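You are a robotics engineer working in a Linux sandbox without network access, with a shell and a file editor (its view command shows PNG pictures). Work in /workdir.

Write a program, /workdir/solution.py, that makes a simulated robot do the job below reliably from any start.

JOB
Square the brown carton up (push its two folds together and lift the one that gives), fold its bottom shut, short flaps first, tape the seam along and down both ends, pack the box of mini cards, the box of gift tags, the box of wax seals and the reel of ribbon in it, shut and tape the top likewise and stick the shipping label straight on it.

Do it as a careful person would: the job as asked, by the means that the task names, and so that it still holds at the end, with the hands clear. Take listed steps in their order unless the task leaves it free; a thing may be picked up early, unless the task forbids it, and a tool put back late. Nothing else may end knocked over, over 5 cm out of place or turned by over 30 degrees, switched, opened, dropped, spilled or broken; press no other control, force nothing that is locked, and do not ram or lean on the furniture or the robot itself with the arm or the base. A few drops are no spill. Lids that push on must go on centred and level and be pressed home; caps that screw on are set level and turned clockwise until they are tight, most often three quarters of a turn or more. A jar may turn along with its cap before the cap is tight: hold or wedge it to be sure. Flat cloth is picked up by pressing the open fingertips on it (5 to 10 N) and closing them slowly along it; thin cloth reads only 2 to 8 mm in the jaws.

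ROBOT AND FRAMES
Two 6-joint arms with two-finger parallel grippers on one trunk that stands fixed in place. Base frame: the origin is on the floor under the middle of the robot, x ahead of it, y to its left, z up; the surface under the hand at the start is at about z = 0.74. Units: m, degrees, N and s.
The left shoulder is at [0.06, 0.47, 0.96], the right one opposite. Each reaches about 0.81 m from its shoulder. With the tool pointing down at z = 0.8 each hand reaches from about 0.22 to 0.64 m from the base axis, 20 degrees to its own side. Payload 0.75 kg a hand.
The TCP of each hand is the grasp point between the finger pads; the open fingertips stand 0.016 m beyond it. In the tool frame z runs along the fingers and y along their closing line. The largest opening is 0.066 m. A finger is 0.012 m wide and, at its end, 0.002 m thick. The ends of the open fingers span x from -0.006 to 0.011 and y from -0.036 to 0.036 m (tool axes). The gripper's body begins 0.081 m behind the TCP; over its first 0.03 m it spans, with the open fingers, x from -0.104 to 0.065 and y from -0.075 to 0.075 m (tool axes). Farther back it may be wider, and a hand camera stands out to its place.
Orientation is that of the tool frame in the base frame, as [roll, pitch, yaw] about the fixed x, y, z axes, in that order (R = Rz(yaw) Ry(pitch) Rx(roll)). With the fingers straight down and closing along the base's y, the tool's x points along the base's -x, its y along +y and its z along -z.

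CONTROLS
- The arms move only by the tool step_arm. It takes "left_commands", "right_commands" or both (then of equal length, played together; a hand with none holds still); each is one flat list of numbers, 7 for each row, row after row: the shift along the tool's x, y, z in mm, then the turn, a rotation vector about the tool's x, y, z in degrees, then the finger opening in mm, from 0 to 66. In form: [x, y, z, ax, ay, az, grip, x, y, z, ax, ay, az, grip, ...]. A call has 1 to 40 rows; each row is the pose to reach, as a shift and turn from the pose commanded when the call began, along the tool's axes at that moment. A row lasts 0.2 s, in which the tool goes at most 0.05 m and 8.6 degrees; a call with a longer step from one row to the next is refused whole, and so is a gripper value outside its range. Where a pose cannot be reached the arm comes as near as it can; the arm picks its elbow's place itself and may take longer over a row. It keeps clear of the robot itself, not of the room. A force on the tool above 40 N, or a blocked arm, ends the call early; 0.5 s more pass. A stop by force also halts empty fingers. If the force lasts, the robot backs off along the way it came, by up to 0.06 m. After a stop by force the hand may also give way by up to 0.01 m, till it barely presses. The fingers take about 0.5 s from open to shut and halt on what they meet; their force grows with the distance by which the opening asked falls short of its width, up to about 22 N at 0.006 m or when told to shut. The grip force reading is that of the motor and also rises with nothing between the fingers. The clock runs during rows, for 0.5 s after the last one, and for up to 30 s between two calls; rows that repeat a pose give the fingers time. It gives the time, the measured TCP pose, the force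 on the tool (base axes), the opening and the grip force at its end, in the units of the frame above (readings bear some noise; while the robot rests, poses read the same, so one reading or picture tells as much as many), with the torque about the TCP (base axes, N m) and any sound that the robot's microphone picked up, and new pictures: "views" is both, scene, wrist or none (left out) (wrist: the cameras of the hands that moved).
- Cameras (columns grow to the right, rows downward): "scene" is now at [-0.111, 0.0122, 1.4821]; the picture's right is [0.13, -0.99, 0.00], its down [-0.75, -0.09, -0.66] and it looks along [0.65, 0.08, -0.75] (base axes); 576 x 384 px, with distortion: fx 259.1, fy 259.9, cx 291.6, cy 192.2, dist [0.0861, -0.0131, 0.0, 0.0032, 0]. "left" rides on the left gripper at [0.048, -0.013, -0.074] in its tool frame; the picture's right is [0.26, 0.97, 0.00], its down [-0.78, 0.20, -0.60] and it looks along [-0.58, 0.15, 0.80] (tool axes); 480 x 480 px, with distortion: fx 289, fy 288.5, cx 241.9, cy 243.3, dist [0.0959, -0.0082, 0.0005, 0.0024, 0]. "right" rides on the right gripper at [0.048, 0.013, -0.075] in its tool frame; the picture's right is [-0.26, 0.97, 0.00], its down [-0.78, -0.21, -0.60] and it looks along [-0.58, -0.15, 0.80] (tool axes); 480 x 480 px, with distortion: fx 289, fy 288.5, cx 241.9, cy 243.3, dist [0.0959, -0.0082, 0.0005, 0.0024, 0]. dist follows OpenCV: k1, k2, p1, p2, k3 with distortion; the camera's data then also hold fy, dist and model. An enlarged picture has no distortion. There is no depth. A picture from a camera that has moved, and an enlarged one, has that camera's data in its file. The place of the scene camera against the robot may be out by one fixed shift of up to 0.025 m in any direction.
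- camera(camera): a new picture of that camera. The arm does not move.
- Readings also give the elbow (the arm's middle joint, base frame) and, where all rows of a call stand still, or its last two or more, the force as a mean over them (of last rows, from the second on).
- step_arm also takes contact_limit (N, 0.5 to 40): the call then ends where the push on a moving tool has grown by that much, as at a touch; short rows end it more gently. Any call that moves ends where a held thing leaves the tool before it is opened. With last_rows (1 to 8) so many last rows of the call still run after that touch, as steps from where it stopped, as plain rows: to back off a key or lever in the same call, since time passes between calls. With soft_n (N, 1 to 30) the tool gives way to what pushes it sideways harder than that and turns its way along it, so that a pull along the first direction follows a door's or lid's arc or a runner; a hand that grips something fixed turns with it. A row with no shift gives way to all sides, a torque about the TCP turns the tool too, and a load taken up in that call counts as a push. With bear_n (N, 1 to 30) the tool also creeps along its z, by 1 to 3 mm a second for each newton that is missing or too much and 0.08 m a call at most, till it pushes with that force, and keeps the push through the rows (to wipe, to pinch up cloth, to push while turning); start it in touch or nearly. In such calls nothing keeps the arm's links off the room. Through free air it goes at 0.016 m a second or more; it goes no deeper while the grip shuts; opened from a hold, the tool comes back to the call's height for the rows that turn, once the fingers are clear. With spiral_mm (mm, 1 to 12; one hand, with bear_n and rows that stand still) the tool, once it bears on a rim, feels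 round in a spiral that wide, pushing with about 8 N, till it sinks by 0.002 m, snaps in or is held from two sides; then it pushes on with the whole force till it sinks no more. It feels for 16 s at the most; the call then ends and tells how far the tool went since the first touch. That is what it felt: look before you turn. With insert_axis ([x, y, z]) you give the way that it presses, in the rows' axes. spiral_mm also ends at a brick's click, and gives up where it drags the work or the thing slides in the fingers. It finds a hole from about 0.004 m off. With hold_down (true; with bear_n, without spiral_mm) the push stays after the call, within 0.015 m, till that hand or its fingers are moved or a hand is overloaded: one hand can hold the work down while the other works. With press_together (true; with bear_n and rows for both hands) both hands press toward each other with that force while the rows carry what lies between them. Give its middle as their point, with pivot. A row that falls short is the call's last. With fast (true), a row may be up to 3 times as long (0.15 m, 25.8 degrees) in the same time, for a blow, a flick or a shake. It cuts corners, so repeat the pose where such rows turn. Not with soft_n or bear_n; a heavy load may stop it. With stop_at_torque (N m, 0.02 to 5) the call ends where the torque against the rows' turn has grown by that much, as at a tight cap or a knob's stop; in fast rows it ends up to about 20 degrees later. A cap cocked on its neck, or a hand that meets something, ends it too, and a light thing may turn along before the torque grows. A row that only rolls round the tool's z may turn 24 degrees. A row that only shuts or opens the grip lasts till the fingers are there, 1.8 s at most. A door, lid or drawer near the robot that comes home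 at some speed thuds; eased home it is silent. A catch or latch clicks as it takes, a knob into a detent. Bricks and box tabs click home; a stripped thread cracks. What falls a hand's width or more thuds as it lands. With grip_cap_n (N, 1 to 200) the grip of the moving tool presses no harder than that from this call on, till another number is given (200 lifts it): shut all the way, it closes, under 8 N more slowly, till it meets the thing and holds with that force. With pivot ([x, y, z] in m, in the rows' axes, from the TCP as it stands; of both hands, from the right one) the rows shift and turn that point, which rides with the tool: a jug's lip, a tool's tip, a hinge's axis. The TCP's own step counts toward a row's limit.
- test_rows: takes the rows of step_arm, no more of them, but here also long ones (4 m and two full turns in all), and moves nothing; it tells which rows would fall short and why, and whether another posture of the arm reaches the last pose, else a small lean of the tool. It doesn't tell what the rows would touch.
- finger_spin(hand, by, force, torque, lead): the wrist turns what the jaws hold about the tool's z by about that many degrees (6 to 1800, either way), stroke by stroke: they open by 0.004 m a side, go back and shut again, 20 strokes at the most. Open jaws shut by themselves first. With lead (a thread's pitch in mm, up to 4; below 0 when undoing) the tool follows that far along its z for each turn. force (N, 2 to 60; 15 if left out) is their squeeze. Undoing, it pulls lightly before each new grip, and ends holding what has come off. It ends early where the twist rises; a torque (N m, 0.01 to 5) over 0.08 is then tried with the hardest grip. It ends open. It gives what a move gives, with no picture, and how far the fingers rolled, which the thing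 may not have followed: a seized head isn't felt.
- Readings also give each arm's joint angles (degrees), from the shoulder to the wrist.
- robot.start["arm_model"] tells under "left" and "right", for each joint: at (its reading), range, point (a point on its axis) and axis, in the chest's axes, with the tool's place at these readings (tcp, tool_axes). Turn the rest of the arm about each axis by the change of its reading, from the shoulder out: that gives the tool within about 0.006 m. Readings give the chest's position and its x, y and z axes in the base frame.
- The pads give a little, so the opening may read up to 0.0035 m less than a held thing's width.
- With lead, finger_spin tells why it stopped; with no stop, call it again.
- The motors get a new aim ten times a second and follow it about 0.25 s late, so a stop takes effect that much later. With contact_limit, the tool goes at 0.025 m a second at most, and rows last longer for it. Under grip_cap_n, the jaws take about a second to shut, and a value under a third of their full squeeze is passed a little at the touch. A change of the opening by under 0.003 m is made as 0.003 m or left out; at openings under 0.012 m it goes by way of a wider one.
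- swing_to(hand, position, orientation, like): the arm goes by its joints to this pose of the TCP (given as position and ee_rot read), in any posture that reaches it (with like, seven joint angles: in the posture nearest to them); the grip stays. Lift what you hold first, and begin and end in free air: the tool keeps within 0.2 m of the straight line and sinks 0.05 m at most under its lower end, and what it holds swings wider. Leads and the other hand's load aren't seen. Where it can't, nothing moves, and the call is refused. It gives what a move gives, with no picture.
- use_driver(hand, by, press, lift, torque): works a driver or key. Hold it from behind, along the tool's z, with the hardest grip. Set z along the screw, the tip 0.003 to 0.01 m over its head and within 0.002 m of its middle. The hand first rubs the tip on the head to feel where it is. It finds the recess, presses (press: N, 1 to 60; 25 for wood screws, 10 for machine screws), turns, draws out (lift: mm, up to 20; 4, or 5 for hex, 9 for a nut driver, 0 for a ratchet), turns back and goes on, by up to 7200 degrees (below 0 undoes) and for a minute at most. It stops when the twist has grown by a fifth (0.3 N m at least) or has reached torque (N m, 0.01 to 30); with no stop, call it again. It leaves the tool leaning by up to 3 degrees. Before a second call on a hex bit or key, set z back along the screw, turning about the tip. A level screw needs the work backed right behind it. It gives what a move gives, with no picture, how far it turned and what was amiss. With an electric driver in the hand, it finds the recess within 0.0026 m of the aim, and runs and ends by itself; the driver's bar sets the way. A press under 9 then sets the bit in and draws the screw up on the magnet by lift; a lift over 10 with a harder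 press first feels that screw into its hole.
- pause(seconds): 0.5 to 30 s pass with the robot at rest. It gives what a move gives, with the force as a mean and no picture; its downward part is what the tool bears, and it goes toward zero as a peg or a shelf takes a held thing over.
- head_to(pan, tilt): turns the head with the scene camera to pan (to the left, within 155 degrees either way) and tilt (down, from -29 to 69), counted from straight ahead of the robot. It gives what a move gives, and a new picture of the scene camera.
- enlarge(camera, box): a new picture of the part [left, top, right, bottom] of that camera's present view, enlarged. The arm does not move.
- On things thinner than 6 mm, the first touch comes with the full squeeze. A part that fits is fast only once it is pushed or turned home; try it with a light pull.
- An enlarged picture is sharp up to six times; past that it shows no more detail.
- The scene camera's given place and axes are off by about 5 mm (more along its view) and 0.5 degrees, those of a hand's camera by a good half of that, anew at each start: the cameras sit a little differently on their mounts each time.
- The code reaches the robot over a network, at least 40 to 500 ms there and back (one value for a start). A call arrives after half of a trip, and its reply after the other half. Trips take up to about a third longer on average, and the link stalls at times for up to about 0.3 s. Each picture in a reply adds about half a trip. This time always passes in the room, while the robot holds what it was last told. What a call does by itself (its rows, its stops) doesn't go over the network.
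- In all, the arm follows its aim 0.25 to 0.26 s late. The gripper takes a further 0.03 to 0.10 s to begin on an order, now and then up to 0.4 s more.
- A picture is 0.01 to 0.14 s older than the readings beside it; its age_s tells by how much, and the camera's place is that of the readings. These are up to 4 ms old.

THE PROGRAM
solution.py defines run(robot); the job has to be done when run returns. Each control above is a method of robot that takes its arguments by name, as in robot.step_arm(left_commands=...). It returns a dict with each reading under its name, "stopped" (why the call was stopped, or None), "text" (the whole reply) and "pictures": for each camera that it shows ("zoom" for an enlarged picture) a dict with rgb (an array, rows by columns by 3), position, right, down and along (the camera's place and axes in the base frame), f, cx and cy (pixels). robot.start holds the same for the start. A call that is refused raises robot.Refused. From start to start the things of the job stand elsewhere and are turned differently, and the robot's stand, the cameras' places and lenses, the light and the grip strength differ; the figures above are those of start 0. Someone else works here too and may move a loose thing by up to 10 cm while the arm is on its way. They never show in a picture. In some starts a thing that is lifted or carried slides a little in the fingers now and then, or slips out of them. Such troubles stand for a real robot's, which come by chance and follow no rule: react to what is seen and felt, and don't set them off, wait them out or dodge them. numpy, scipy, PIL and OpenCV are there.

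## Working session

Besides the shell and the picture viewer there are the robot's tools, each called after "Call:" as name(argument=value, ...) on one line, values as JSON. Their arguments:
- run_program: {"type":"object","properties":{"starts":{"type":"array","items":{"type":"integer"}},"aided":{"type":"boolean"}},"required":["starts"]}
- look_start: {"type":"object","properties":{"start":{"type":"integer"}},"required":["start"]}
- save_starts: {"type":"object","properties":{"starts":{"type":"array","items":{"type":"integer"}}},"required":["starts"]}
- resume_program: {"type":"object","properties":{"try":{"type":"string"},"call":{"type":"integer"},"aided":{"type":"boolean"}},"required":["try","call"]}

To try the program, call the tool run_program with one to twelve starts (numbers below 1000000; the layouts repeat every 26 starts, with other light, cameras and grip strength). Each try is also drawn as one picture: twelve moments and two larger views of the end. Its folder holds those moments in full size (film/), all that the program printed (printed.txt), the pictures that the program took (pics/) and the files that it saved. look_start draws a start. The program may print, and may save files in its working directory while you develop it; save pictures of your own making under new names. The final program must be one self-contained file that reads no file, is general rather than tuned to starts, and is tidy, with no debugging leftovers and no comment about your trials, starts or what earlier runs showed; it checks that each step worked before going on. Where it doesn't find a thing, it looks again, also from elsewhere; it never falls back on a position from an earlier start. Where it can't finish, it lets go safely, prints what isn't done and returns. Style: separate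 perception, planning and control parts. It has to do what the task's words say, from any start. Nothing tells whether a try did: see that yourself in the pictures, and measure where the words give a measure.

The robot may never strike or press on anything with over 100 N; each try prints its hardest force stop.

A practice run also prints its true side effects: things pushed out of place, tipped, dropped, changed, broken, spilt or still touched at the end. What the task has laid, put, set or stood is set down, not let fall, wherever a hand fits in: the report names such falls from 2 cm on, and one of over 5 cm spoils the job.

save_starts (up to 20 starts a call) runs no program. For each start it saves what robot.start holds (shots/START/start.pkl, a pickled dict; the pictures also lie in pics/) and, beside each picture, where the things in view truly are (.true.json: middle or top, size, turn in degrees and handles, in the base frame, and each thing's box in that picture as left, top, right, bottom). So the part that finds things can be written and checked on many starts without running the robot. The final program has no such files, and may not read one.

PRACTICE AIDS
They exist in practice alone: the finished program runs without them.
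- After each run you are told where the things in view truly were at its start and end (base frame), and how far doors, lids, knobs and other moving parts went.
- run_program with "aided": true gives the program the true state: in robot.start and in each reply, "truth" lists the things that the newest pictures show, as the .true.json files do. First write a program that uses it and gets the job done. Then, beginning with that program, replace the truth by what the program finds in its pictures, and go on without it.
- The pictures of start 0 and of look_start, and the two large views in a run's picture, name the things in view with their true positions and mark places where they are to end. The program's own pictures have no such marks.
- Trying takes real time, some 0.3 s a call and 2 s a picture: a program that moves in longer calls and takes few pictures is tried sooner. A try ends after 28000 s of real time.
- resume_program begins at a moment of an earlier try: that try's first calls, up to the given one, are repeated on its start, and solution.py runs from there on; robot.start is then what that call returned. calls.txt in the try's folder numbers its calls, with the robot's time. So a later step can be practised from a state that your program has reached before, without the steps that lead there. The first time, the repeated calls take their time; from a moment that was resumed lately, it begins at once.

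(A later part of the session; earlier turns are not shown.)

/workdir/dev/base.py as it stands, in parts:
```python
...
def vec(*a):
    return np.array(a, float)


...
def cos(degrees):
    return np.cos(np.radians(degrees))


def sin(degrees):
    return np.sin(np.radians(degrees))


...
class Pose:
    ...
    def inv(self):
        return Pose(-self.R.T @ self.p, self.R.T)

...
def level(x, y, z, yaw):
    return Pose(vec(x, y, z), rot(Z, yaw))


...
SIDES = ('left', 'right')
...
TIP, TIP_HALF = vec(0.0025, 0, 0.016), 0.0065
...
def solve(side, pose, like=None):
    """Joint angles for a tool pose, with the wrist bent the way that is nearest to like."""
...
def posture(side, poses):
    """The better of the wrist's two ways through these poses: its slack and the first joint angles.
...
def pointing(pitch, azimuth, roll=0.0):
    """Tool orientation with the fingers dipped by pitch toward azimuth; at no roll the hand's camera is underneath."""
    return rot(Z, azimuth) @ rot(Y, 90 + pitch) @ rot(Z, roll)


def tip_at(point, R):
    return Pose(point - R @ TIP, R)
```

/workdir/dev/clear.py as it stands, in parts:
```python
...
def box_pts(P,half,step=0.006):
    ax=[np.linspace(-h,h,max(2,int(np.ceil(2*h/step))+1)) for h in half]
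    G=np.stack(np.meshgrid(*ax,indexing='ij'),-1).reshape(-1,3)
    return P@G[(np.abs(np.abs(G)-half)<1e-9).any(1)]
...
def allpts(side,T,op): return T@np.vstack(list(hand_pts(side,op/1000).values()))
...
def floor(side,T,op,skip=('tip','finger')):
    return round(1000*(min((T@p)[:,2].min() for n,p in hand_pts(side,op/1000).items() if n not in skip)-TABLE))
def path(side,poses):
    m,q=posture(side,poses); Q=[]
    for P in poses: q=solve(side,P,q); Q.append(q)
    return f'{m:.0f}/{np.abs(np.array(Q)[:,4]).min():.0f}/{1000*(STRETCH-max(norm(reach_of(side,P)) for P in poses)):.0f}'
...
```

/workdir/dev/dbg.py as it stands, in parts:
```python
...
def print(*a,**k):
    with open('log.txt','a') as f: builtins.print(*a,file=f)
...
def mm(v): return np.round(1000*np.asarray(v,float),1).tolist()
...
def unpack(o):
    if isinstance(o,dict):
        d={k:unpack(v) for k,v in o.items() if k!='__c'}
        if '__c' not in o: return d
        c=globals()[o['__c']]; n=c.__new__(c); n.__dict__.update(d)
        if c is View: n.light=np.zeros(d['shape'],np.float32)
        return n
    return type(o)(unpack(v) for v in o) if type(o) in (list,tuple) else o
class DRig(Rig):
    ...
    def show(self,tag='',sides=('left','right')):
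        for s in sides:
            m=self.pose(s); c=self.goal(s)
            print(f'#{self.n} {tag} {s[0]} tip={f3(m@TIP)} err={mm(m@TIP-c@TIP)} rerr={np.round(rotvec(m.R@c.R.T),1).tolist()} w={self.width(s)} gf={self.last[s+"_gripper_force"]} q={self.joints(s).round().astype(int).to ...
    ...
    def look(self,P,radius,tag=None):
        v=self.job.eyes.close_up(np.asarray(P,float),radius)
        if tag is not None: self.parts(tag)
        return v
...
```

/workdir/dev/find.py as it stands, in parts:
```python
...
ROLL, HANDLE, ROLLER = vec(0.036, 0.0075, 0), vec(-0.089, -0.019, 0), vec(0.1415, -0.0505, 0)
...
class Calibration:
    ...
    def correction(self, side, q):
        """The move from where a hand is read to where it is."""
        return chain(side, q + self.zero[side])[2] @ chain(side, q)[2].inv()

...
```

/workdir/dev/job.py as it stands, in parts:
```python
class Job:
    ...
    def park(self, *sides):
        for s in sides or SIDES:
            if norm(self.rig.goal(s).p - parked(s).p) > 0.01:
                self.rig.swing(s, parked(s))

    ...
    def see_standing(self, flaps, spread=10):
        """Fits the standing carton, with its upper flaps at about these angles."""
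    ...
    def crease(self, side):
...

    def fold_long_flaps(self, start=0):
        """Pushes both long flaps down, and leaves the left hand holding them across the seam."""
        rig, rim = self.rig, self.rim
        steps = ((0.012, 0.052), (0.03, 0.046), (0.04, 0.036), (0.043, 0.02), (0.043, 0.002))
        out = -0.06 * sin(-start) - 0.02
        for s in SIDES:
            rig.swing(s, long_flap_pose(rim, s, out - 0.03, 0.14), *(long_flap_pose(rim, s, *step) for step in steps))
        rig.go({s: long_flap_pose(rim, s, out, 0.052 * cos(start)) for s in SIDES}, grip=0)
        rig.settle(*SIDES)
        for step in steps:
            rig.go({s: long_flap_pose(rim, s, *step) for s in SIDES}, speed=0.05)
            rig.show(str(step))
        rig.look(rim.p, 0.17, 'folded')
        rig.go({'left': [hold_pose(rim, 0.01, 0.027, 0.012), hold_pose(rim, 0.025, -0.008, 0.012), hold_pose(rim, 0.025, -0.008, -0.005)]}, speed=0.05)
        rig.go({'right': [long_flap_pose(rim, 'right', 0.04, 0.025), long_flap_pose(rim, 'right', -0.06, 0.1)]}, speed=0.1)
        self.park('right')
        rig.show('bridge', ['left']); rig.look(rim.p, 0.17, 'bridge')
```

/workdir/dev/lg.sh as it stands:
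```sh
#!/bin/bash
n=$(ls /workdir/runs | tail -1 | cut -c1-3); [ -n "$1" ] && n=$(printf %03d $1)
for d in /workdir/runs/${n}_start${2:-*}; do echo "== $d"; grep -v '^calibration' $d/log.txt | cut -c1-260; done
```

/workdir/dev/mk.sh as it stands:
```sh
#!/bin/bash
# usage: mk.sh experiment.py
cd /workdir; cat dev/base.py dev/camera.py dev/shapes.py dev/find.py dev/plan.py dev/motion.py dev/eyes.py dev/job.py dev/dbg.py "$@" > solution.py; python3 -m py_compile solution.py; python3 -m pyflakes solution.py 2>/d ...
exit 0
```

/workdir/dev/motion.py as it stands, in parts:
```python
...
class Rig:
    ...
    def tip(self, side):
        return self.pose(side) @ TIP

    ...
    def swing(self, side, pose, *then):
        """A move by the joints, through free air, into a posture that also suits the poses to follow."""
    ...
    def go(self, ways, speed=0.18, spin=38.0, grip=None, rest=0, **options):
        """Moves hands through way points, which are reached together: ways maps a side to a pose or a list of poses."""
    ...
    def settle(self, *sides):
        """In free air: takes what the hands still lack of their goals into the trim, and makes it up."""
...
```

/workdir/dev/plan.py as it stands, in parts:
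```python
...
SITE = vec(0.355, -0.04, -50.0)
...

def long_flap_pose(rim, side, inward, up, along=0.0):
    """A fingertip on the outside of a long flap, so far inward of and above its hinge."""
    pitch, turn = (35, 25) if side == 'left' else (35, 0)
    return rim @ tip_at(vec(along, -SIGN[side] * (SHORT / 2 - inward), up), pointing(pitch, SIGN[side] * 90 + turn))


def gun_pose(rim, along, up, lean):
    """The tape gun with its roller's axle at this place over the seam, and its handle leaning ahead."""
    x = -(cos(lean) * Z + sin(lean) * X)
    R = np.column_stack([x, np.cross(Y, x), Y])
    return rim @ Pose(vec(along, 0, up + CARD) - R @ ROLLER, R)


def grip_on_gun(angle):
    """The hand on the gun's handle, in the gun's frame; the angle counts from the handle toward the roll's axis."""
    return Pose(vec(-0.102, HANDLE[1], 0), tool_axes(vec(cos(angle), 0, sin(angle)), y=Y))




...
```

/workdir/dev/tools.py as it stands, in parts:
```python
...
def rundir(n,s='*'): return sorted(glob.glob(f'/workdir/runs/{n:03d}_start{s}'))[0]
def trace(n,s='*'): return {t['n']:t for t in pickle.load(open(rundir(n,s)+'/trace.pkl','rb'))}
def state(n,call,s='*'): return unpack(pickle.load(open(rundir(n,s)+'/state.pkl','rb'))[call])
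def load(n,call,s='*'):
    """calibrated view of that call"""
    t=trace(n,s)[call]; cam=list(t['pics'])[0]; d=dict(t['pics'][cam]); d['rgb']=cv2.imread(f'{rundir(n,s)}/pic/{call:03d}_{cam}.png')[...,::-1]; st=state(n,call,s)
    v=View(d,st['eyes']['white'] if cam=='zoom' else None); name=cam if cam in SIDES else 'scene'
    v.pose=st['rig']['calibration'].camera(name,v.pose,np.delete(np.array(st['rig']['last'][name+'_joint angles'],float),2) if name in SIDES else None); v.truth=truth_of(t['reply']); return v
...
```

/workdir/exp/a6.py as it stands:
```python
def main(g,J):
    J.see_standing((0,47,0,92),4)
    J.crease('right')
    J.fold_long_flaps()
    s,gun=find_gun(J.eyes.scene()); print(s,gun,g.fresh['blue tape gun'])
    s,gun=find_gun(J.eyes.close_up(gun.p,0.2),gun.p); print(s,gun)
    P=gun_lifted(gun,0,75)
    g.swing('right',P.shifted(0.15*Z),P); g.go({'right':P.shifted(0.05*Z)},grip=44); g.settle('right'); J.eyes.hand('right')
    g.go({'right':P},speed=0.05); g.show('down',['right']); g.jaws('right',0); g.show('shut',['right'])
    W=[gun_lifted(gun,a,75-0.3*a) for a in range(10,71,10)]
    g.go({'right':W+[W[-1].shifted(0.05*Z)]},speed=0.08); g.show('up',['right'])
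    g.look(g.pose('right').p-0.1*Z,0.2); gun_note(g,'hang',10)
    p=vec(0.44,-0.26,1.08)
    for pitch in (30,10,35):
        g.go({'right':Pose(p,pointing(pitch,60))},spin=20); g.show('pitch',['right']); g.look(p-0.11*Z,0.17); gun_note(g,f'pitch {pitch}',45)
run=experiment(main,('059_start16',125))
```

```bash
cd /workdir && dev/lg.sh; python3 dev/mm.py 3 0.9 - L5
```

```text
== /workdir/runs/061_start16
#154 (0.005, 0.027, 0.012) carton [0.298, -0.095, 0.86] -46.0 90 Bb=69.0 bw=92.8 fb=90.3 ft=2.8 lb=90.0 lw=87.2 rb=92.0 rw=87.2
    [5.5, 27.7, 21.1] [1.3, -24.4, 6.4]
#156 (0.015, 0.01, 0.012) carton [0.292, -0.102, 0.86] -48.0 90 Bb=69.5 bw=92.8 fb=90.3 ft=8.1 lb=90.0 lw=87.2 rb=92.0 rw=87.2
    [15.7, 14.1, 22.8] [1.5, -24.5, 6.0]
#158 (0.025, -0.012, 0.012) carton [0.281, -0.11, 0.859] -54.0 89 Bb=71.5 bw=92.8 fb=90.3 ft=11.5 lb=90.0 lw=87.2 rb=92.0 rw=87.2
    [27.5, -6.0, 22.2] [1.4, -24.8, 5.4]
#160 (0.025, -0.012, -0.005) carton [0.284, -0.108, 0.86] -54.0 90 Bb=90.0 bw=92.8 fb=90.4 ft=8.6 lb=90.0 lw=87.2 rb=91.9 rw=87.2
    [26.3, -10.5, 6.0] [1.6, -24.7, 5.4]
#162 right up carton [0.288, -0.105, 0.86] -54.0 90 Bb=90.3 Bt=5.0 bw=92.7 fb=69.3 ft=2.8 lb=90.0 lw=87.3 rb=91.9 rw=87.3
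    [26.3, -10.9, 5.5] [1.9, -28.0, 25.9]
wall 20 s, sim 240.8 calls 162
/workdir/runs/061_start16 5 (1554, 690)
```

View /workdir/out/m.png

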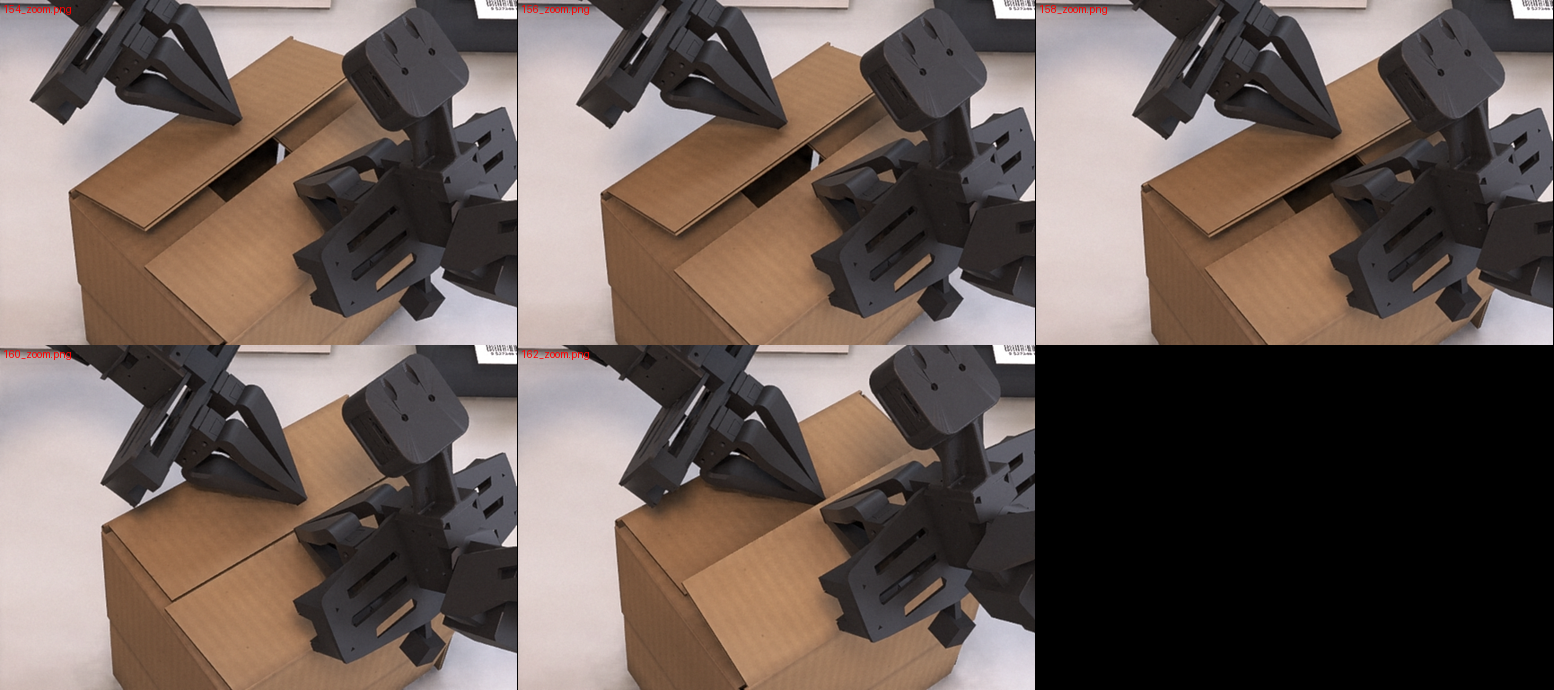

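```bash
cd /workdir && python3 - <<'E'
p='dev/job.py'; s=open(p).read()
a=s.index('    def fold_long_flaps')
s=s[:a]+'''    def fold_long_flaps(self, start=0):
        """Pushes both long flaps down, and leaves the left hand holding them across the seam."""
        rig, rim = self.rig, self.rim
        steps = {'left': ((0.014, 0.052), (0.034, 0.046), (0.045, 0.036), (0.05, 0.02), (0.051, 0.002)),
                 'right': ((0.012, 0.052), (0.03, 0.046), (0.039, 0.034), (0.04, 0.016), (0.04, -0.01))}
        out = -0.06 * sin(-start) - 0.02
        for s in SIDES:
            rig.swing(s, long_flap_pose(rim, s, out - 0.03, 0.14), *(long_flap_pose(rim, s, *step) for step in steps[s]))
        rig.go({s: long_flap_pose(rim, s, out, 0.052 * cos(start)) for s in SIDES}, grip=0)
        rig.settle(*SIDES)
        rig.go({s: [long_flap_pose(rim, s, *step) for step in steps[s]] for s in SIDES}, speed=0.05)
        rig.show('folded'); rig.look(rim.p, 0.17, 'folded')
        top = (rim.inv() @ rig.tip('left'))[2]
        rig.go({'left': [long_flap_pose(rim, 'left', inward, top + up) for inward, up in ((0.051, 0.005), (0.084, 0.005), (0.084, -0.008))]}, speed=0.05)
        rig.go({'right': [long_flap_pose(rim, 'right', 0.04, 0.025), long_flap_pose(rim, 'right', -0.06, 0.1)]}, speed=0.1)
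        self.park('right')
        rig.show('bridge', ['left']); rig.look(rim.p, 0.17, 'bridge')
'''
open(p,'w').write(s)
p='dev/plan.py'; s=open(p).read()
s=s.replace("def long_flap_pose(rim, side, inward, up, along=0.0):","def long_flap_pose(rim, side, inward, up, along=0.025):")
open(p,'w').write(s)
p='exp/a6.py'; s=open(p).read()
s=s.replace('''    J.see_standing((0,47,0,92),4)
    J.crease('right')
''','''    J.see_standing((0,92,0,92),4)
''').replace("('059_start16',125)","('060_start16',140)").replace(",g.fresh['blue tape gun'])",")")
open(p,'w').write(s)
E
dev/mk.sh exp/a6.py
```

```text
(no output)
```

Call:
resume_program(try="060_start16", call=140, aided=true)

```text
start 16: the program ran to its end; ended at 268 s after 31 calls; force stops 0; side effects: order gun is still touched; order back bottom is still touched; picture: runs/062_start16/film.png
truly, at the start (base frame, m): brown carton middle [0.44, 0.0, 0.741], turned -90.0 degrees; box of mini cards middle [0.299, 0.243, 0.757], turned -88.0 degrees; brown carton inside top [0.395, 0.0, 0.813], turned -90.0 degrees; box of gift tags middle [0.345, 0.384, 0.754], turned -103.0 degrees; box of wax seals middle [0.606, 0.231, 0.755], turned -131.0 degrees; reel of ribbon middle [0.492, 0.278, 0.754], turned -41.0 degrees; shipping label middle [0.648, -0.27, 0.815], turned -90.0 degrees; brown carton back bottom flap middle [0.355, -0.14, 0.75], turned to 0.0 degrees (shut 90.0, open 0.0); brown carton front bottom flap middle [0.355, 0.0, 0.741], turned to 0.0 degrees (shut 90.0, open 0.0); brown carton back wall middle [0.44, -0.14, 0.75], turned to 178.0 degrees (shut 90.0, open 0.0); brown carton left bottom flap middle [0.358, 0.03, 0.747], turned to 0.0 degrees (shut 90.0, open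 0.0); brown carton left wall middle [0.44, 0.03, 0.747], turned to 2.0 degrees (shut 90.0, open 0.0); brown carton back top flap middle [0.525, -0.14, 0.75], turned to 0.0 degrees (shut 90.0, open 0.0); brown carton front top flap middle [0.525, 0.0, 0.741], turned to 0.0 degrees (shut 90.0, open 0.0); brown carton left top flap middle [0.522, 0.03, 0.747], turned to 0.0 degrees (shut 90.0, open 0.0); blue tape gun middle [0.474, -0.416, 0.769], turned 10.0 degrees
truly, at the end (base frame, m): brown carton middle [0.292, -0.099, 0.86], turned -46.0 degrees; box of mini cards middle [0.299, 0.243, 0.757], turned -88.0 degrees; box of gift tags middle [0.345, 0.384, 0.754], turned -103.0 degrees; box of wax seals middle [0.606, 0.231, 0.755], turned -131.0 degrees; reel of ribbon middle [0.492, 0.278, 0.754], turned -41.0 degrees; shipping label middle [0.648, -0.27, 0.815], turned -90.0 degrees; brown carton back bottom flap middle [0.373, -0.028, 0.91], turned to 90.4 degrees (shut 90.0, open 0.0); brown carton right bottom flap middle [0.392, -0.099, 0.906], turned to 91.9 degrees (shut 90.0, open 0.0); brown carton front bottom flap middle [0.312, -0.08, 0.933], turned to 50.0 degrees (shut 90.0, open 0.0); brown carton left bottom flap middle [0.299, -0.004, 0.907], turned to 90.3 degrees (shut 90.0, open 0.0); brown carton back wall middle [0.399, -0.004, 0.86], turned to 91.9 degrees (shut 90.0, open 0.0); brown carton right wall middle [0.415, -0.125, 0.86], turned to 88.1 degrees (shut 90.0, open 0.0); brown carton left wall middle [0.276, 0.022, 0.86], turned to 88.1 degrees (shut 90.0, open 0.0); blue tape gun middle [0.428, -0.252, 0.953], turned -114.0 degrees; brown carton back top flap middle [0.398, -0.004, 0.775], turned to 1.1 degrees (shut 90.0, open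 0.0); brown carton front top flap middle [0.295, -0.096, 0.775], turned to 6.2 degrees (shut 90.0, open 0.0)
truly, parts that move: brown carton back bottom flap turns from 90 (shut) to 0 (open) degrees: 0 at the start, -0.5 to 90.4 on the way, 90.4 at the end; brown carton front bottom flap turns from 90 (shut) to 0 (open) degrees: 0 at the start, 0 to 90.4 on the way, 50 at the end; brown carton back wall turns from 90 (shut) to 0 (open) degrees: 178 at the start, 91.2 to 178 on the way, 91.9 at the end; brown carton left bottom flap turns from 90 (shut) to 0 (open) degrees: 0 at the start, 0 to 91.3 on the way, 90.3 at the end; brown carton left wall turns from 90 (shut) to 0 (open) degrees: 2 at the start, 2 to 88.8 on the way, 88.1 at the end; brown carton back top flap turns from 90 (shut) to 0 (open) degrees: 0 at the start, -1.8 to 1.3 on the way, 1.1 at the end; brown carton front top flap turns from 90 (shut) to 0 (open) degrees: 0 at the start, 0 to 17.8 on the way, 6.2 at the end; brown carton left top flap turns from 90 (shut) to 0 (open) degrees: 0 at the start, 0 to 0 on the way, -0 at the end
```

```bash
cd /workdir && dev/lg.sh; python3 dev/mm.py 3 0.9 - L9
```

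```text
== /workdir/runs/062_start16
#141 standing [0.3602, -0.0423] [-46.5, 91.6, 0.2, 91.6, -0.2, 91.9] 0.85 TRUE 0.3507 -0.0478 -47.0 88.3 rb=92.0
#148 folded l tip=[0.3928, -0.0476, 0.9215] err=[1.6, -0.3, 9.0] rerr=[-0.3, -0.0, 0.1] w=0.0 gf=24.6 q=[42, 42, 66, 60, 63, -95]
#148 folded r tip=[0.36, -0.0772, 0.9168] err=[4.2, 3.9, 16.3] rerr=[1.8, -1.3, -0.2] w=0.0 gf=24.1 q=[58, 9, 127, 44, -14, -37]
#149 folded carton [0.294, -0.097, 0.86] -46.0 90 Bb=83.7 bw=92.3 fb=90.4 ft=5.4 lb=90.1 lw=87.7 rb=92.0 rw=87.7
#152 bridge l tip=[0.367, -0.0703, 0.916] err=[-0.3, -0.3, 2.5] rerr=[0.1, 0.5, 0.0] w=0.0 gf=24.7 q=[46, 42, 67, 61, 60, -93]
#153 bridge carton [0.292, -0.099, 0.86] -46.0 90 Bb=88.0 bw=92.1 fb=50.1 lb=90.3 lw=87.9 rb=91.9 rw=87.9
0.7262823 P([ 0.4842 -0.4088  0.769 ] z[0. 0. 1.] x[0.979 0.204 0.   ])
0.92750376 P([ 0.4842 -0.4098  0.769 ] z[0. 0. 1.] x[0.982 0.189 0.   ])
#162 down r tip=[0.3863, -0.4478, 0.7535] err=[-2.9, -0.4, 0.6] rerr=[-0.1, 0.4, -0.0] w=0.0438 gf=0.1 q=[3, 16, 138, 6, 15, -16]
#163 shut r tip=[0.3861, -0.448, 0.7519] err=[-3.1, -0.7, -1.0] rerr=[-0.2, 0.4, -0.0] w=0.0217 gf=32.7 q=[3, 17, 138, 6, 14, -16]
#164 up r tip=[0.5773, -0.4096, 1.0021] err=[2.0, 1.9, -14.9] rerr=[-0.6, 1.6, 0.6] w=0.0217 gf=32.6 q=[6, 10, 93, 2, 46, -7]
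#165 hang tcp in gun [-117.5, -11.8, -2.3] psi 18.3 y [-0.03, 1.0, 0.0] roller [0.6521, -0.4441, 0.7701] w 0.0217
#166 pitch r tip=[0.4506, -0.252, 1.0589] err=[4.3, -2.9, -11.0] rerr=[-1.7, 0.7, -0.1] w=0.0217 gf=33.3 q=[12, -8, 116, 59, 48, -83]
#167 pitch 30 tcp in gun [-114.0, -22.5, -5.9] psi 32.2 y [-0.03, 1.0, -0.01] roller [0.5341, -0.1798, 0.8432] w 0.0217
#168 pitch r tip=[0.4499, -0.2475, 1.0649] err=[2.3, -0.7, -9.9] rerr=[-2.0, 0.5, 0.1] w=0.0219 gf=33.3 q=[8, -6, 127, 96, 54, -119]
#169 pitch 10 tcp in gun [-113.1, -22.7, -10.1] psi 57.1 y [-0.03, 1.0, -0.01] roller [0.5256, -0.1932, 0.8378] w 0.0219
#170 pitch r tip=[0.4497, -0.2528, 1.0612] err=[3.9, -3.0, -7.6] rerr=[-0.9, 0.3, -0.2] w=0.0217 gf=32.8 q=[13, -8, 113, 51, 50, -74]
#171 pitch 35 tcp in gun [-118.6, -23.2, -9.4] psi 58.1 y [-0.02, 1.0, -0.05] roller [0.4684, -0.2891, 0.8134] w 0.0217
wall 87 s, sim 267.5 calls 171
/workdir/runs/062_start16 9 (1554, 1035)
```

View /workdir/out/m.png

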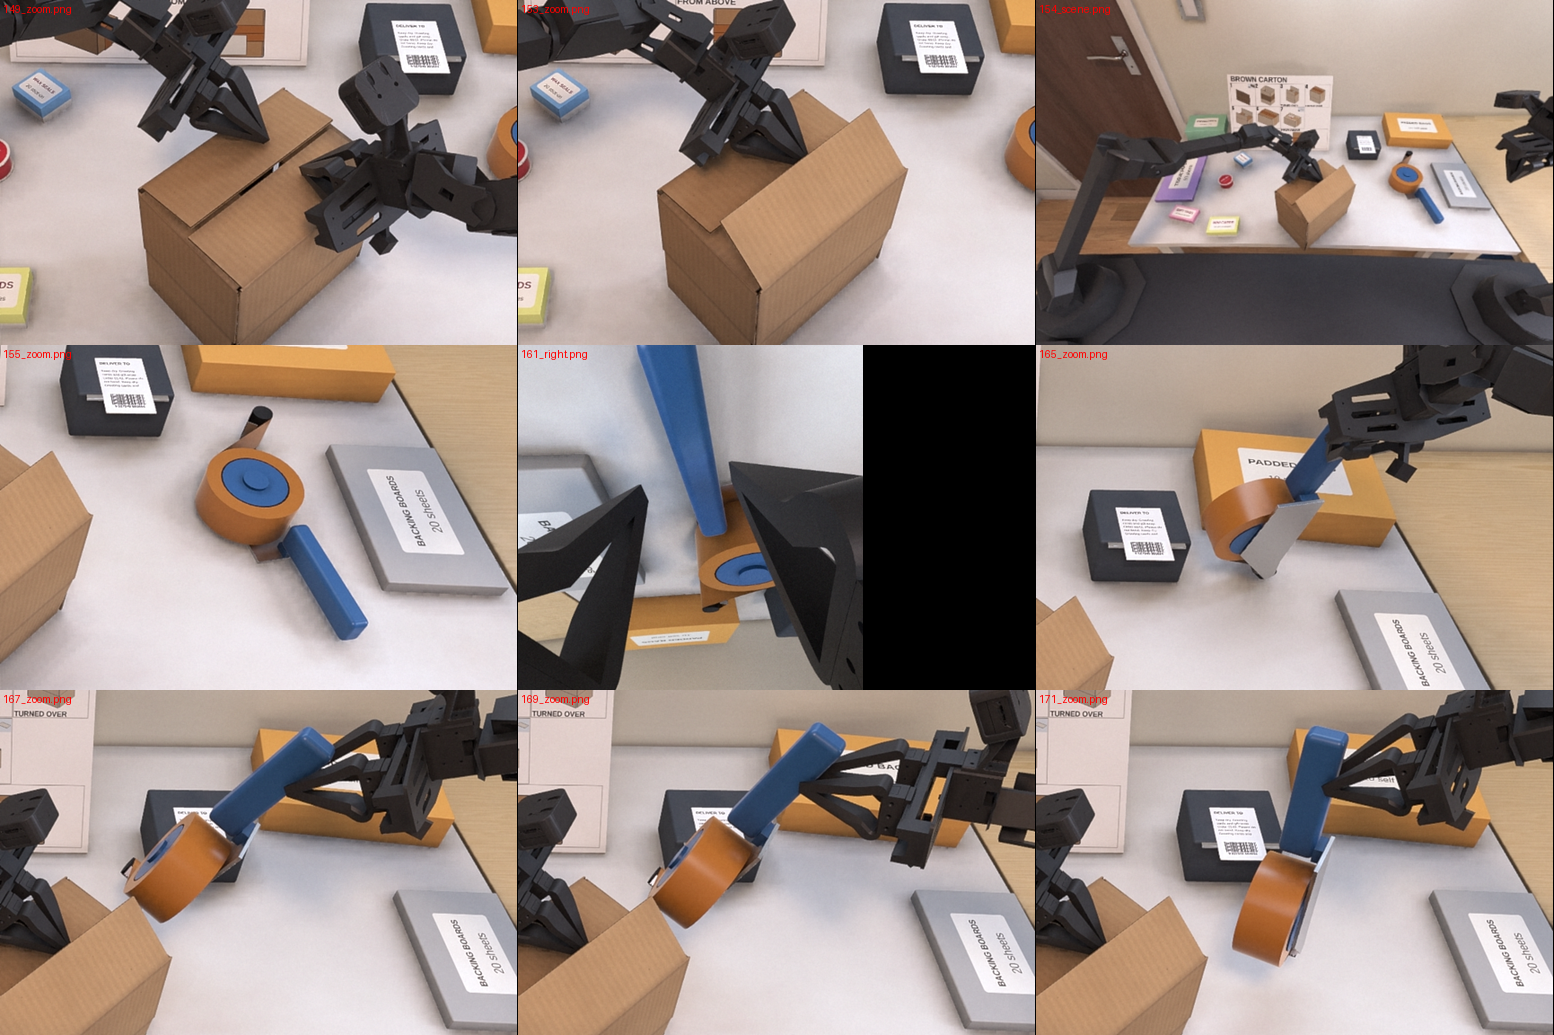

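```bash
cd /workdir && cat > dev/tips.py <<'E'
import sys
exec(open('/workdir/dev/clear.py').read())
run,a,b=map(int,sys.argv[1:4]); S=sys.argv[4] if len(sys.argv)>4 else '*'
T=trace(run,S); SS=unpack(pickle.load(open(rundir(run,S)+'/state.pkl','rb'))); rim_=SS[b]['job']['rim']; cal=SS[b]['rig']['calibration']
for n in range(a,b+1):
    r=T[n]['reply']
    if 'left_position' not in r: continue
    o=[]
    for s in SIDES:
        P=cal.correction(s,np.delete(np.array(r[s+'_joint angles'],float),2))@Pose(r[s+'_position'],Rotation.from_euler('xyz',r[s+'_ee_rot'],degrees=True).as_matrix())
        o+=[mm(rim_.inv()@(P@TIP)),(rim_.R.T@np.array(r[s+'_force'])).round(1)]
    print(n,T[n]['name'],*o)
E
python3 dev/tips.py 62 147 152
```

```text
147 step_arm [27.0, 89.8, 55.5] [-13.1  -2.9   0.4] [25.4, -90.0, 54.8] [ 4.2 -7.9 -0.1]
148 step_arm [26.3, 19.9, 11.0] [2.3 1.1 9.1] [25.1, -24.3, 6.3] [ 1.5  3.1 13.8]
150 step_arm [25.8, -13.3, 8.5] [3.2 0.7 7.5] [25.2, -24.7, 4.0] [ 1.5  2.7 13.4]
151 step_arm [25.3, -14.2, 6.7] [-0.2  0.6  6.7] [25.4, -126.7, 100.0] [-2.7 12.  -1. ]
152 swing_to [25.0, -14.4, 5.5] [-0.6  1.3  6.2] [196.3, -341.2, 171.3] [ 0.2  1.8 -7.6]
```

```bash
cd /workdir && cat exp/e23.py exp/e24.py exp/e30.py | cut -c1-220; python3 dev/mm.py 2 1.2 41 L4
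```

```text
def main(g):
    g.head(-15,42)
    C,w=true_carton(g); print(C,w); ex,ey,_=C.R.T
    t=g.truth['blue tape gun']; G=Pose(t['centre'],rot(Z,t['yaw']))
    P=pm('right',G@vec(-0.102,-0.019,0.0),75,t['yaw'])
    g.swing('right',P.shifted(0.2*Z))
    W=C.p*vec(1,1,0)+0.83*Z-0.103*ex
    L=lambda p,az=-80: tipat('left',p,25,az)
    g.go(left=[L(W-0.08*ex+0.16*Z),L(W-0.03*ex)],grip=66)
    g.go(left=L(vec(0.36,-0.01,0.83),-75),speed=0.06)
    g.go(left=[L(vec(0.35,0.06,0.85),-75),L(vec(0.33,0.15,1.0),-75)])
    g.go(right=P.shifted(0.05*Z),grip=44); g.settle('right')
    g.go(right=P,speed=0.05); g.show('down',['right'])
    g.jaws('right',0); g.show('shut',['right']); g.cam('right'); gun_log(g,'shut')
    gx=G.R[:,0]
    g.go(right=[P.shifted(dz*Z+dx*gx) for dz,dx in ((0.08,0.01),(0.16,0.05),(0.22,0.08),(0.30,0.08))],speed=0.08); g.show('up',['right'])
    def look(tag): g.zoom(g.read('right').p-0.08*Z,0.45); gun_log(g,tag); G=g.read('right')@gun_in_tool(g); print('   xg',f3(G.R[:,0]),'zg',f3(G.R[:,2]))
    look('hang')
    p=vec(0.40,-0.33,1.13)
    g.go(right=pm('right',p,80,5)); 
    g.go(right=[pm('right',p,80,5,r) for r in (-60,-120,-175)],spin=40); g.show('rolled',['right']); look('rolled')
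    for pitch in (55,30,45):
        g.go(right=pm('right',p,pitch,5,-180),spin=20); g.show('pitch',['right']); look(f'pitch{pitch}')
    g.cam('right'); g.cam('scene'); g.parts()
run=experiment(main,('032_start16',133))
def main(g):
    g.head(-12,42)
    C,w=true_carton(g); print(C,w); ex,ey,_=C.R.T; m=-ex; az=bearing(m)
    p=vec(0.40,-0.35,1.15)
    g.go(right=[pm('right',p,25,-10,-180),pm('right',p,2,-10,-180),pm('right',p,35,-10,-180)],spin=20); g.show('pitch',['right'])
    g.cam('scene'); GT=gun_in_tool(g); print(GT)
    top=C.p+0.053*Z
    L=lambda s,h: tipat('left',top+s*m+h*Z,50,az+180)
    g.go(left=[L(0.05,0.12),L(0.0,0.07)],grip=66); g.settle('left')
    g.go(left=L(0.0,-0.012),speed=0.05); g.show('hold',['left'])
    def look(tag,size=0.3):
        g.zoom(top+0.02*Z,size); g.show(tag,['right']); g.parts('  ')
        G=g.read('right')@gun_in_tool(g); r=G@ROLLER-top
        print('   roller s,lat,h',f3([r@m,r@ey,r[2]]),'beta',round(np.degrees(np.arcsin(-G.R[:,0]@m)),1),'side',round(np.degrees(np.arcsin(G.R[2,2])),1),[k for k in truth_of(g.last_truth) if 'tape' in k and 'gun' not in 
    def T(s,h,beta=3): return gun_pose(top+s*m+h*Z,az,beta)@GT.inv()
    check('right',[T(-0.15,-0.04),T(0.11,0.012)])
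    g.go(right=[T(-0.17,0.0),T(-0.15,-0.04)],speed=0.1); g.settle('right'); look('pre')
    for s in (-0.118,-0.108,-0.098): g.go(right=T(s,-0.04),speed=0.03); look(f'in {s}')
    g.go(right=T(-0.098,-0.01),speed=0.03); look('up')
    g.go(right=[T(-0.097,0.006),T(-0.085,0.008),T(-0.075,0.0)],speed=0.03); look('over')
    g.go(left=L(0.075,-0.012),speed=0.05)
    g.go(right=T(-0.03,0.0),speed=0.03); look('along')
run=experiment(main,('033_start16',156))
def main(g):
    g.head(-8,42)
    C,w=true_carton(g); print(C,w); ex,ey,_=C.R.T; m=-ex; az=bearing(m)
    GT=Pose(vec(-0.0842,0.0105,0.0644),tool_axes(vec(-0.652,0,-0.758),x=vec(-0.756,-0.075,0.651)))
    top=C.p+0.053*Z
    def look(tag,size=0.2,pic=False):
        g.zoom(top+0.13*m,size)
        g.show(tag,['right'])
        C2,_=true_carton(g)
        G=g.read('right')@gun_in_tool(g); r=G@ROLLER-(C2.p+0.053*Z)
        print('   roller s,lat,h',f3([r@m,r@ey,r[2]]),'beta',round(np.degrees(np.arcsin(-G.R[:,0]@m)),1),'side',round(np.degrees(np.arcsin(G.R[2,2])),1),'carton moved',f3(C2.p-C.p))
    def T(s,h,beta=3): return gun_pose(top+s*m+h*Z+0.0*ey,az,beta)@GT.inv()
    L=g.cmd['left']
    g.go(left=[L.shifted(0.03*Z),L.shifted(0.03*Z+0.05*ey),L.shifted(0.03*Z+0.05*ey+0.25*m)],speed=0.1)
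    g.go(right=[T(0.125,0.014,0),T(0.175,0.016,-3)],speed=0.04); look('past')
    for s,h,b in ((0.172,-0.005,-8),(0.166,-0.02,-12),(0.16,-0.032,-16),(0.155,-0.04,-20)):
        r=g.go(right=T(s,h,b),speed=0.03,spin=10); look(f'tilt {b}')
        if 'snap' in r['text']: break
    g.go(right=[T(0.19,h,b),T(0.19,0.05,b)],speed=0.05); look('away')
    R=g.cmd['right']
    g.go(right=R.shifted(0.05*Z-0.3*m).turned(Z,-25),speed=0.1); look('clear')
    Lw=lambda s,h: tipat('left',top+s*m+h*Z,35,az+180)
    g.swing('left',Lw(0.2,0.03)); g.cam('left')
    g.go(left=[Lw(0.09,0.03),Lw(0.09,0.0),Lw(0.108,-0.005),Lw(0.10,-0.015),Lw(0.10,-0.05)],speed=0.04); look('wiped')
    g.go(left=Lw(0.22,-0.03),grip=66); look('wiped'); g.cam('left')
run=experiment(main,('042_start16',184))
/workdir/runs/041_start16 4 (1382, 920)
```

View /workdir/out/m.png

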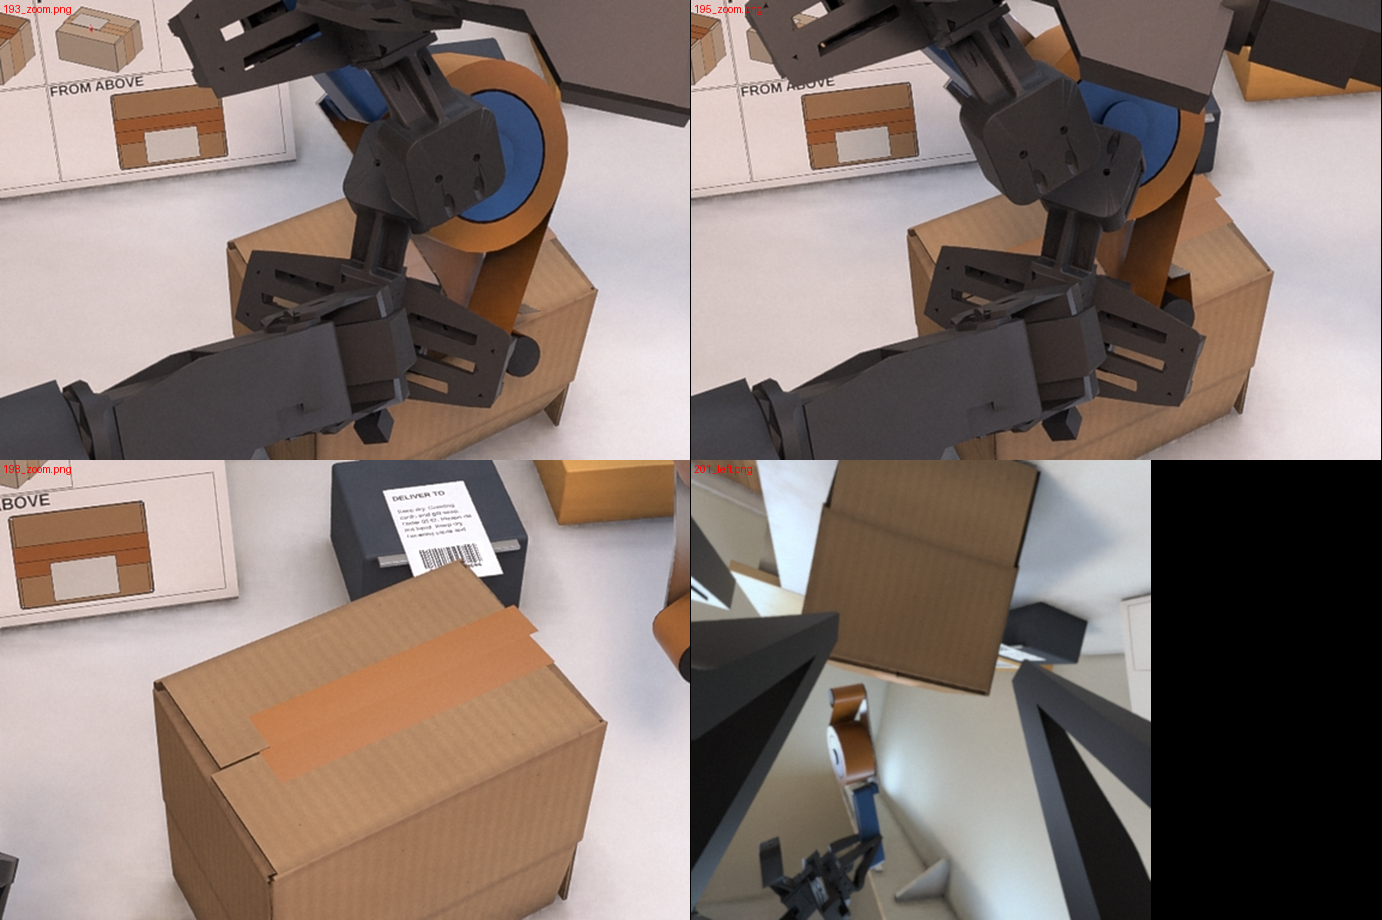

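```bash
cd /workdir && cat > /tmp/t.py <<'E'
exec(open('/workdir/dev/clear.py').read())
from scipy.spatial import cKDTree
_a=np.radians(np.arange(0,360,10))
GUN=np.vstack([box_pts(Pose(vec(-0.089,-0.019,0)),vec(0.065,0.011,0.016),0.01)]+[np.column_stack([c[0]+r*np.cos(_a),c[1]+r*np.sin(_a),0*_a+z]) for c,r in (((0.036,0.0075),0.055),(ROLLER,0.014)) for z in (-0.029,-0.015,0,0.015,0.026)]
  +[np.column_stack([np.linspace(-0.03,0.15,30),np.linspace(-0.035,-0.066,30),np.zeros(30)-0.029])])
for zr in (0.9105,0.843):
  rim=level(*SITE[:2],zr,SITE[2])
  for az in (-55,-62,-70):
    for pitch in (33,45):
      for s0 in (0.03,0.05):
        L=rim@tip_at(vec(s0,-0.003,0.006),pointing(pitch,az)); t=cKDTree(allpts('left',L,66))
        print(zr,az,pitch,s0,path('left',[L]),[round(1000*t.query(gun_pose(rim,s,0.012,3)@GUN)[0].min()) for s in (-0.09,-0.075,-0.06)],floor('left',L,66),round(1000*(allpts('left',L,66)[:,2].min()-zr)))
  seq=[(-.15,.03,3),(-.135,-.04,3),(-.083,-.04,3),(-.098,.028,3),(0,.004,3),(.12,.012,3),(.14,.012,20),(.14,.012,40),(.14,0,60),(.10,-.04,60),(.13,-.05,20)]
  for psi in (45,55,65):
    W=[gun_pose(rim,*a)@grip_on_gun(psi) for a in seq]; print(psi,path('right',W)); q=posture('right',W)[1]
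    if psi==55:
      for P in W: q=solve('right',P,q); print('   ',q.round(),P.p.round(3))
E
python3 /tmp/t.py
```

```text
0.9105 -55 33 0.03 31/53/83 [10, 2, 3] 178 1
0.9105 -55 33 0.05 27/54/64 [19, 11, 6] 178 1
0.9105 -55 45 0.03 31/55/62 [16, 4, 2] 199 1
0.9105 -55 45 0.05 26/58/43 [34, 21, 8] 199 1
0.9105 -62 33 0.03 27/61/64 [22, 12, 4] 178 1
0.9105 -62 33 0.05 23/63/44 [30, 23, 15] 178 1
0.9105 -62 45 0.03 27/63/47 [20, 6, 3] 199 1
0.9105 -62 45 0.05 22/66/27 [39, 25, 11] 199 1
0.9105 -70 33 0.03 22/71/40 [35, 24, 14] 178 1
0.9105 -70 33 0.05 16/73/21 [46, 38, 27] 178 1
0.9105 -70 45 0.03 22/72/27 [27, 14, 3] 199 1
0.9105 -70 45 0.05 15/77/8 [46, 32, 18] 199 1
45 0/48/0
55 48/34/29
    [ 82.  22.  52. -36.  64.  47.] [0.247 0.089 1.188]
    [ 80.  17.  73. -41.  50.  57.] [0.256 0.078 1.118]
    [ 75.  10.  82. -39.  45.  54.] [0.29  0.038 1.118]
    [ 76.  13.  64. -33.  57.  45.] [0.28  0.049 1.186]
    [ 64.   2.  84. -26.  44.  37.] [ 0.343 -0.026  1.162]
    [45. -4. 89. -4. 39.  9.] [ 0.42  -0.118  1.17 ]
    [ 25.  -2.  89.  36.  44. -20.] [ 0.479 -0.188  1.165]
    [  9.   7.  88.  62.  57. -33.] [ 0.53  -0.249  1.132]
    [ -1.  21.  88.  79.  68. -40.] [ 0.57  -0.297  1.063]
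    [  3.  20.  98.  85.  63. -49.] [ 0.545 -0.266  1.023]
    [ 26.  -1. 101.  44.  34. -30.] [ 0.473 -0.181  1.103]
65 53/22/56
0.843 -55 33 0.03 25/50/89 [10, 2, 3] 110 1
0.843 -55 33 0.05 21/51/69 [19, 11, 6] 110 1
0.843 -55 45 0.03 25/49/72 [16, 4, 2] 132 1
0.843 -55 45 0.05 21/52/52 [34, 21, 8] 132 1
0.843 -62 33 0.03 21/57/69 [22, 12, 4] 110 1
0.843 -62 33 0.05 17/59/49 [30, 23, 15] 110 1
0.843 -62 45 0.03 22/57/56 [20, 6, 3] 132 1
0.843 -62 45 0.05 17/60/36 [39, 25, 11] 132 1
0.843 -70 33 0.03 16/67/45 [35, 24, 14] 110 1
0.843 -70 33 0.05 11/69/25 [46, 38, 27] 110 1
0.843 -70 45 0.03 18/66/36 [27, 14, 3] 132 1
0.843 -70 45 0.05 12/70/16 [46, 32, 18] 132 1
45 39/38/39
55 43/26/67
    [ 82.  19.  69. -41.  52.  57.] [0.247 0.089 1.121]
    [ 80.  18.  84. -50.  42.  69.] [0.256 0.078 1.051]
    [ 75.  12.  92. -49.  36.  67.] [0.29  0.038 1.051]
    [ 76.  12.  79. -40.  46.  55.] [0.28  0.049 1.119]
    [ 64.   3.  96. -35.  33.  47.] [ 0.343 -0.026  1.095]
    [ 45.  -3. 102.  -6.  26.  11.] [ 0.42  -0.118  1.103]
    [ 25.  -1. 101.  46.  34. -33.] [ 0.479 -0.188  1.098]
    [  9.  10.  98.  71.  52. -47.] [ 0.53  -0.249  1.065]
    [ -1.  27.  93.  83.  67. -51.] [ 0.57  -0.297  0.995]
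    [  3.  27. 102.  90.  63. -61.] [ 0.545 -0.266  0.955]
    [ 26.   2. 110.  61.  26. -50.] [ 0.473 -0.181  1.036]
65 45/11/92
```

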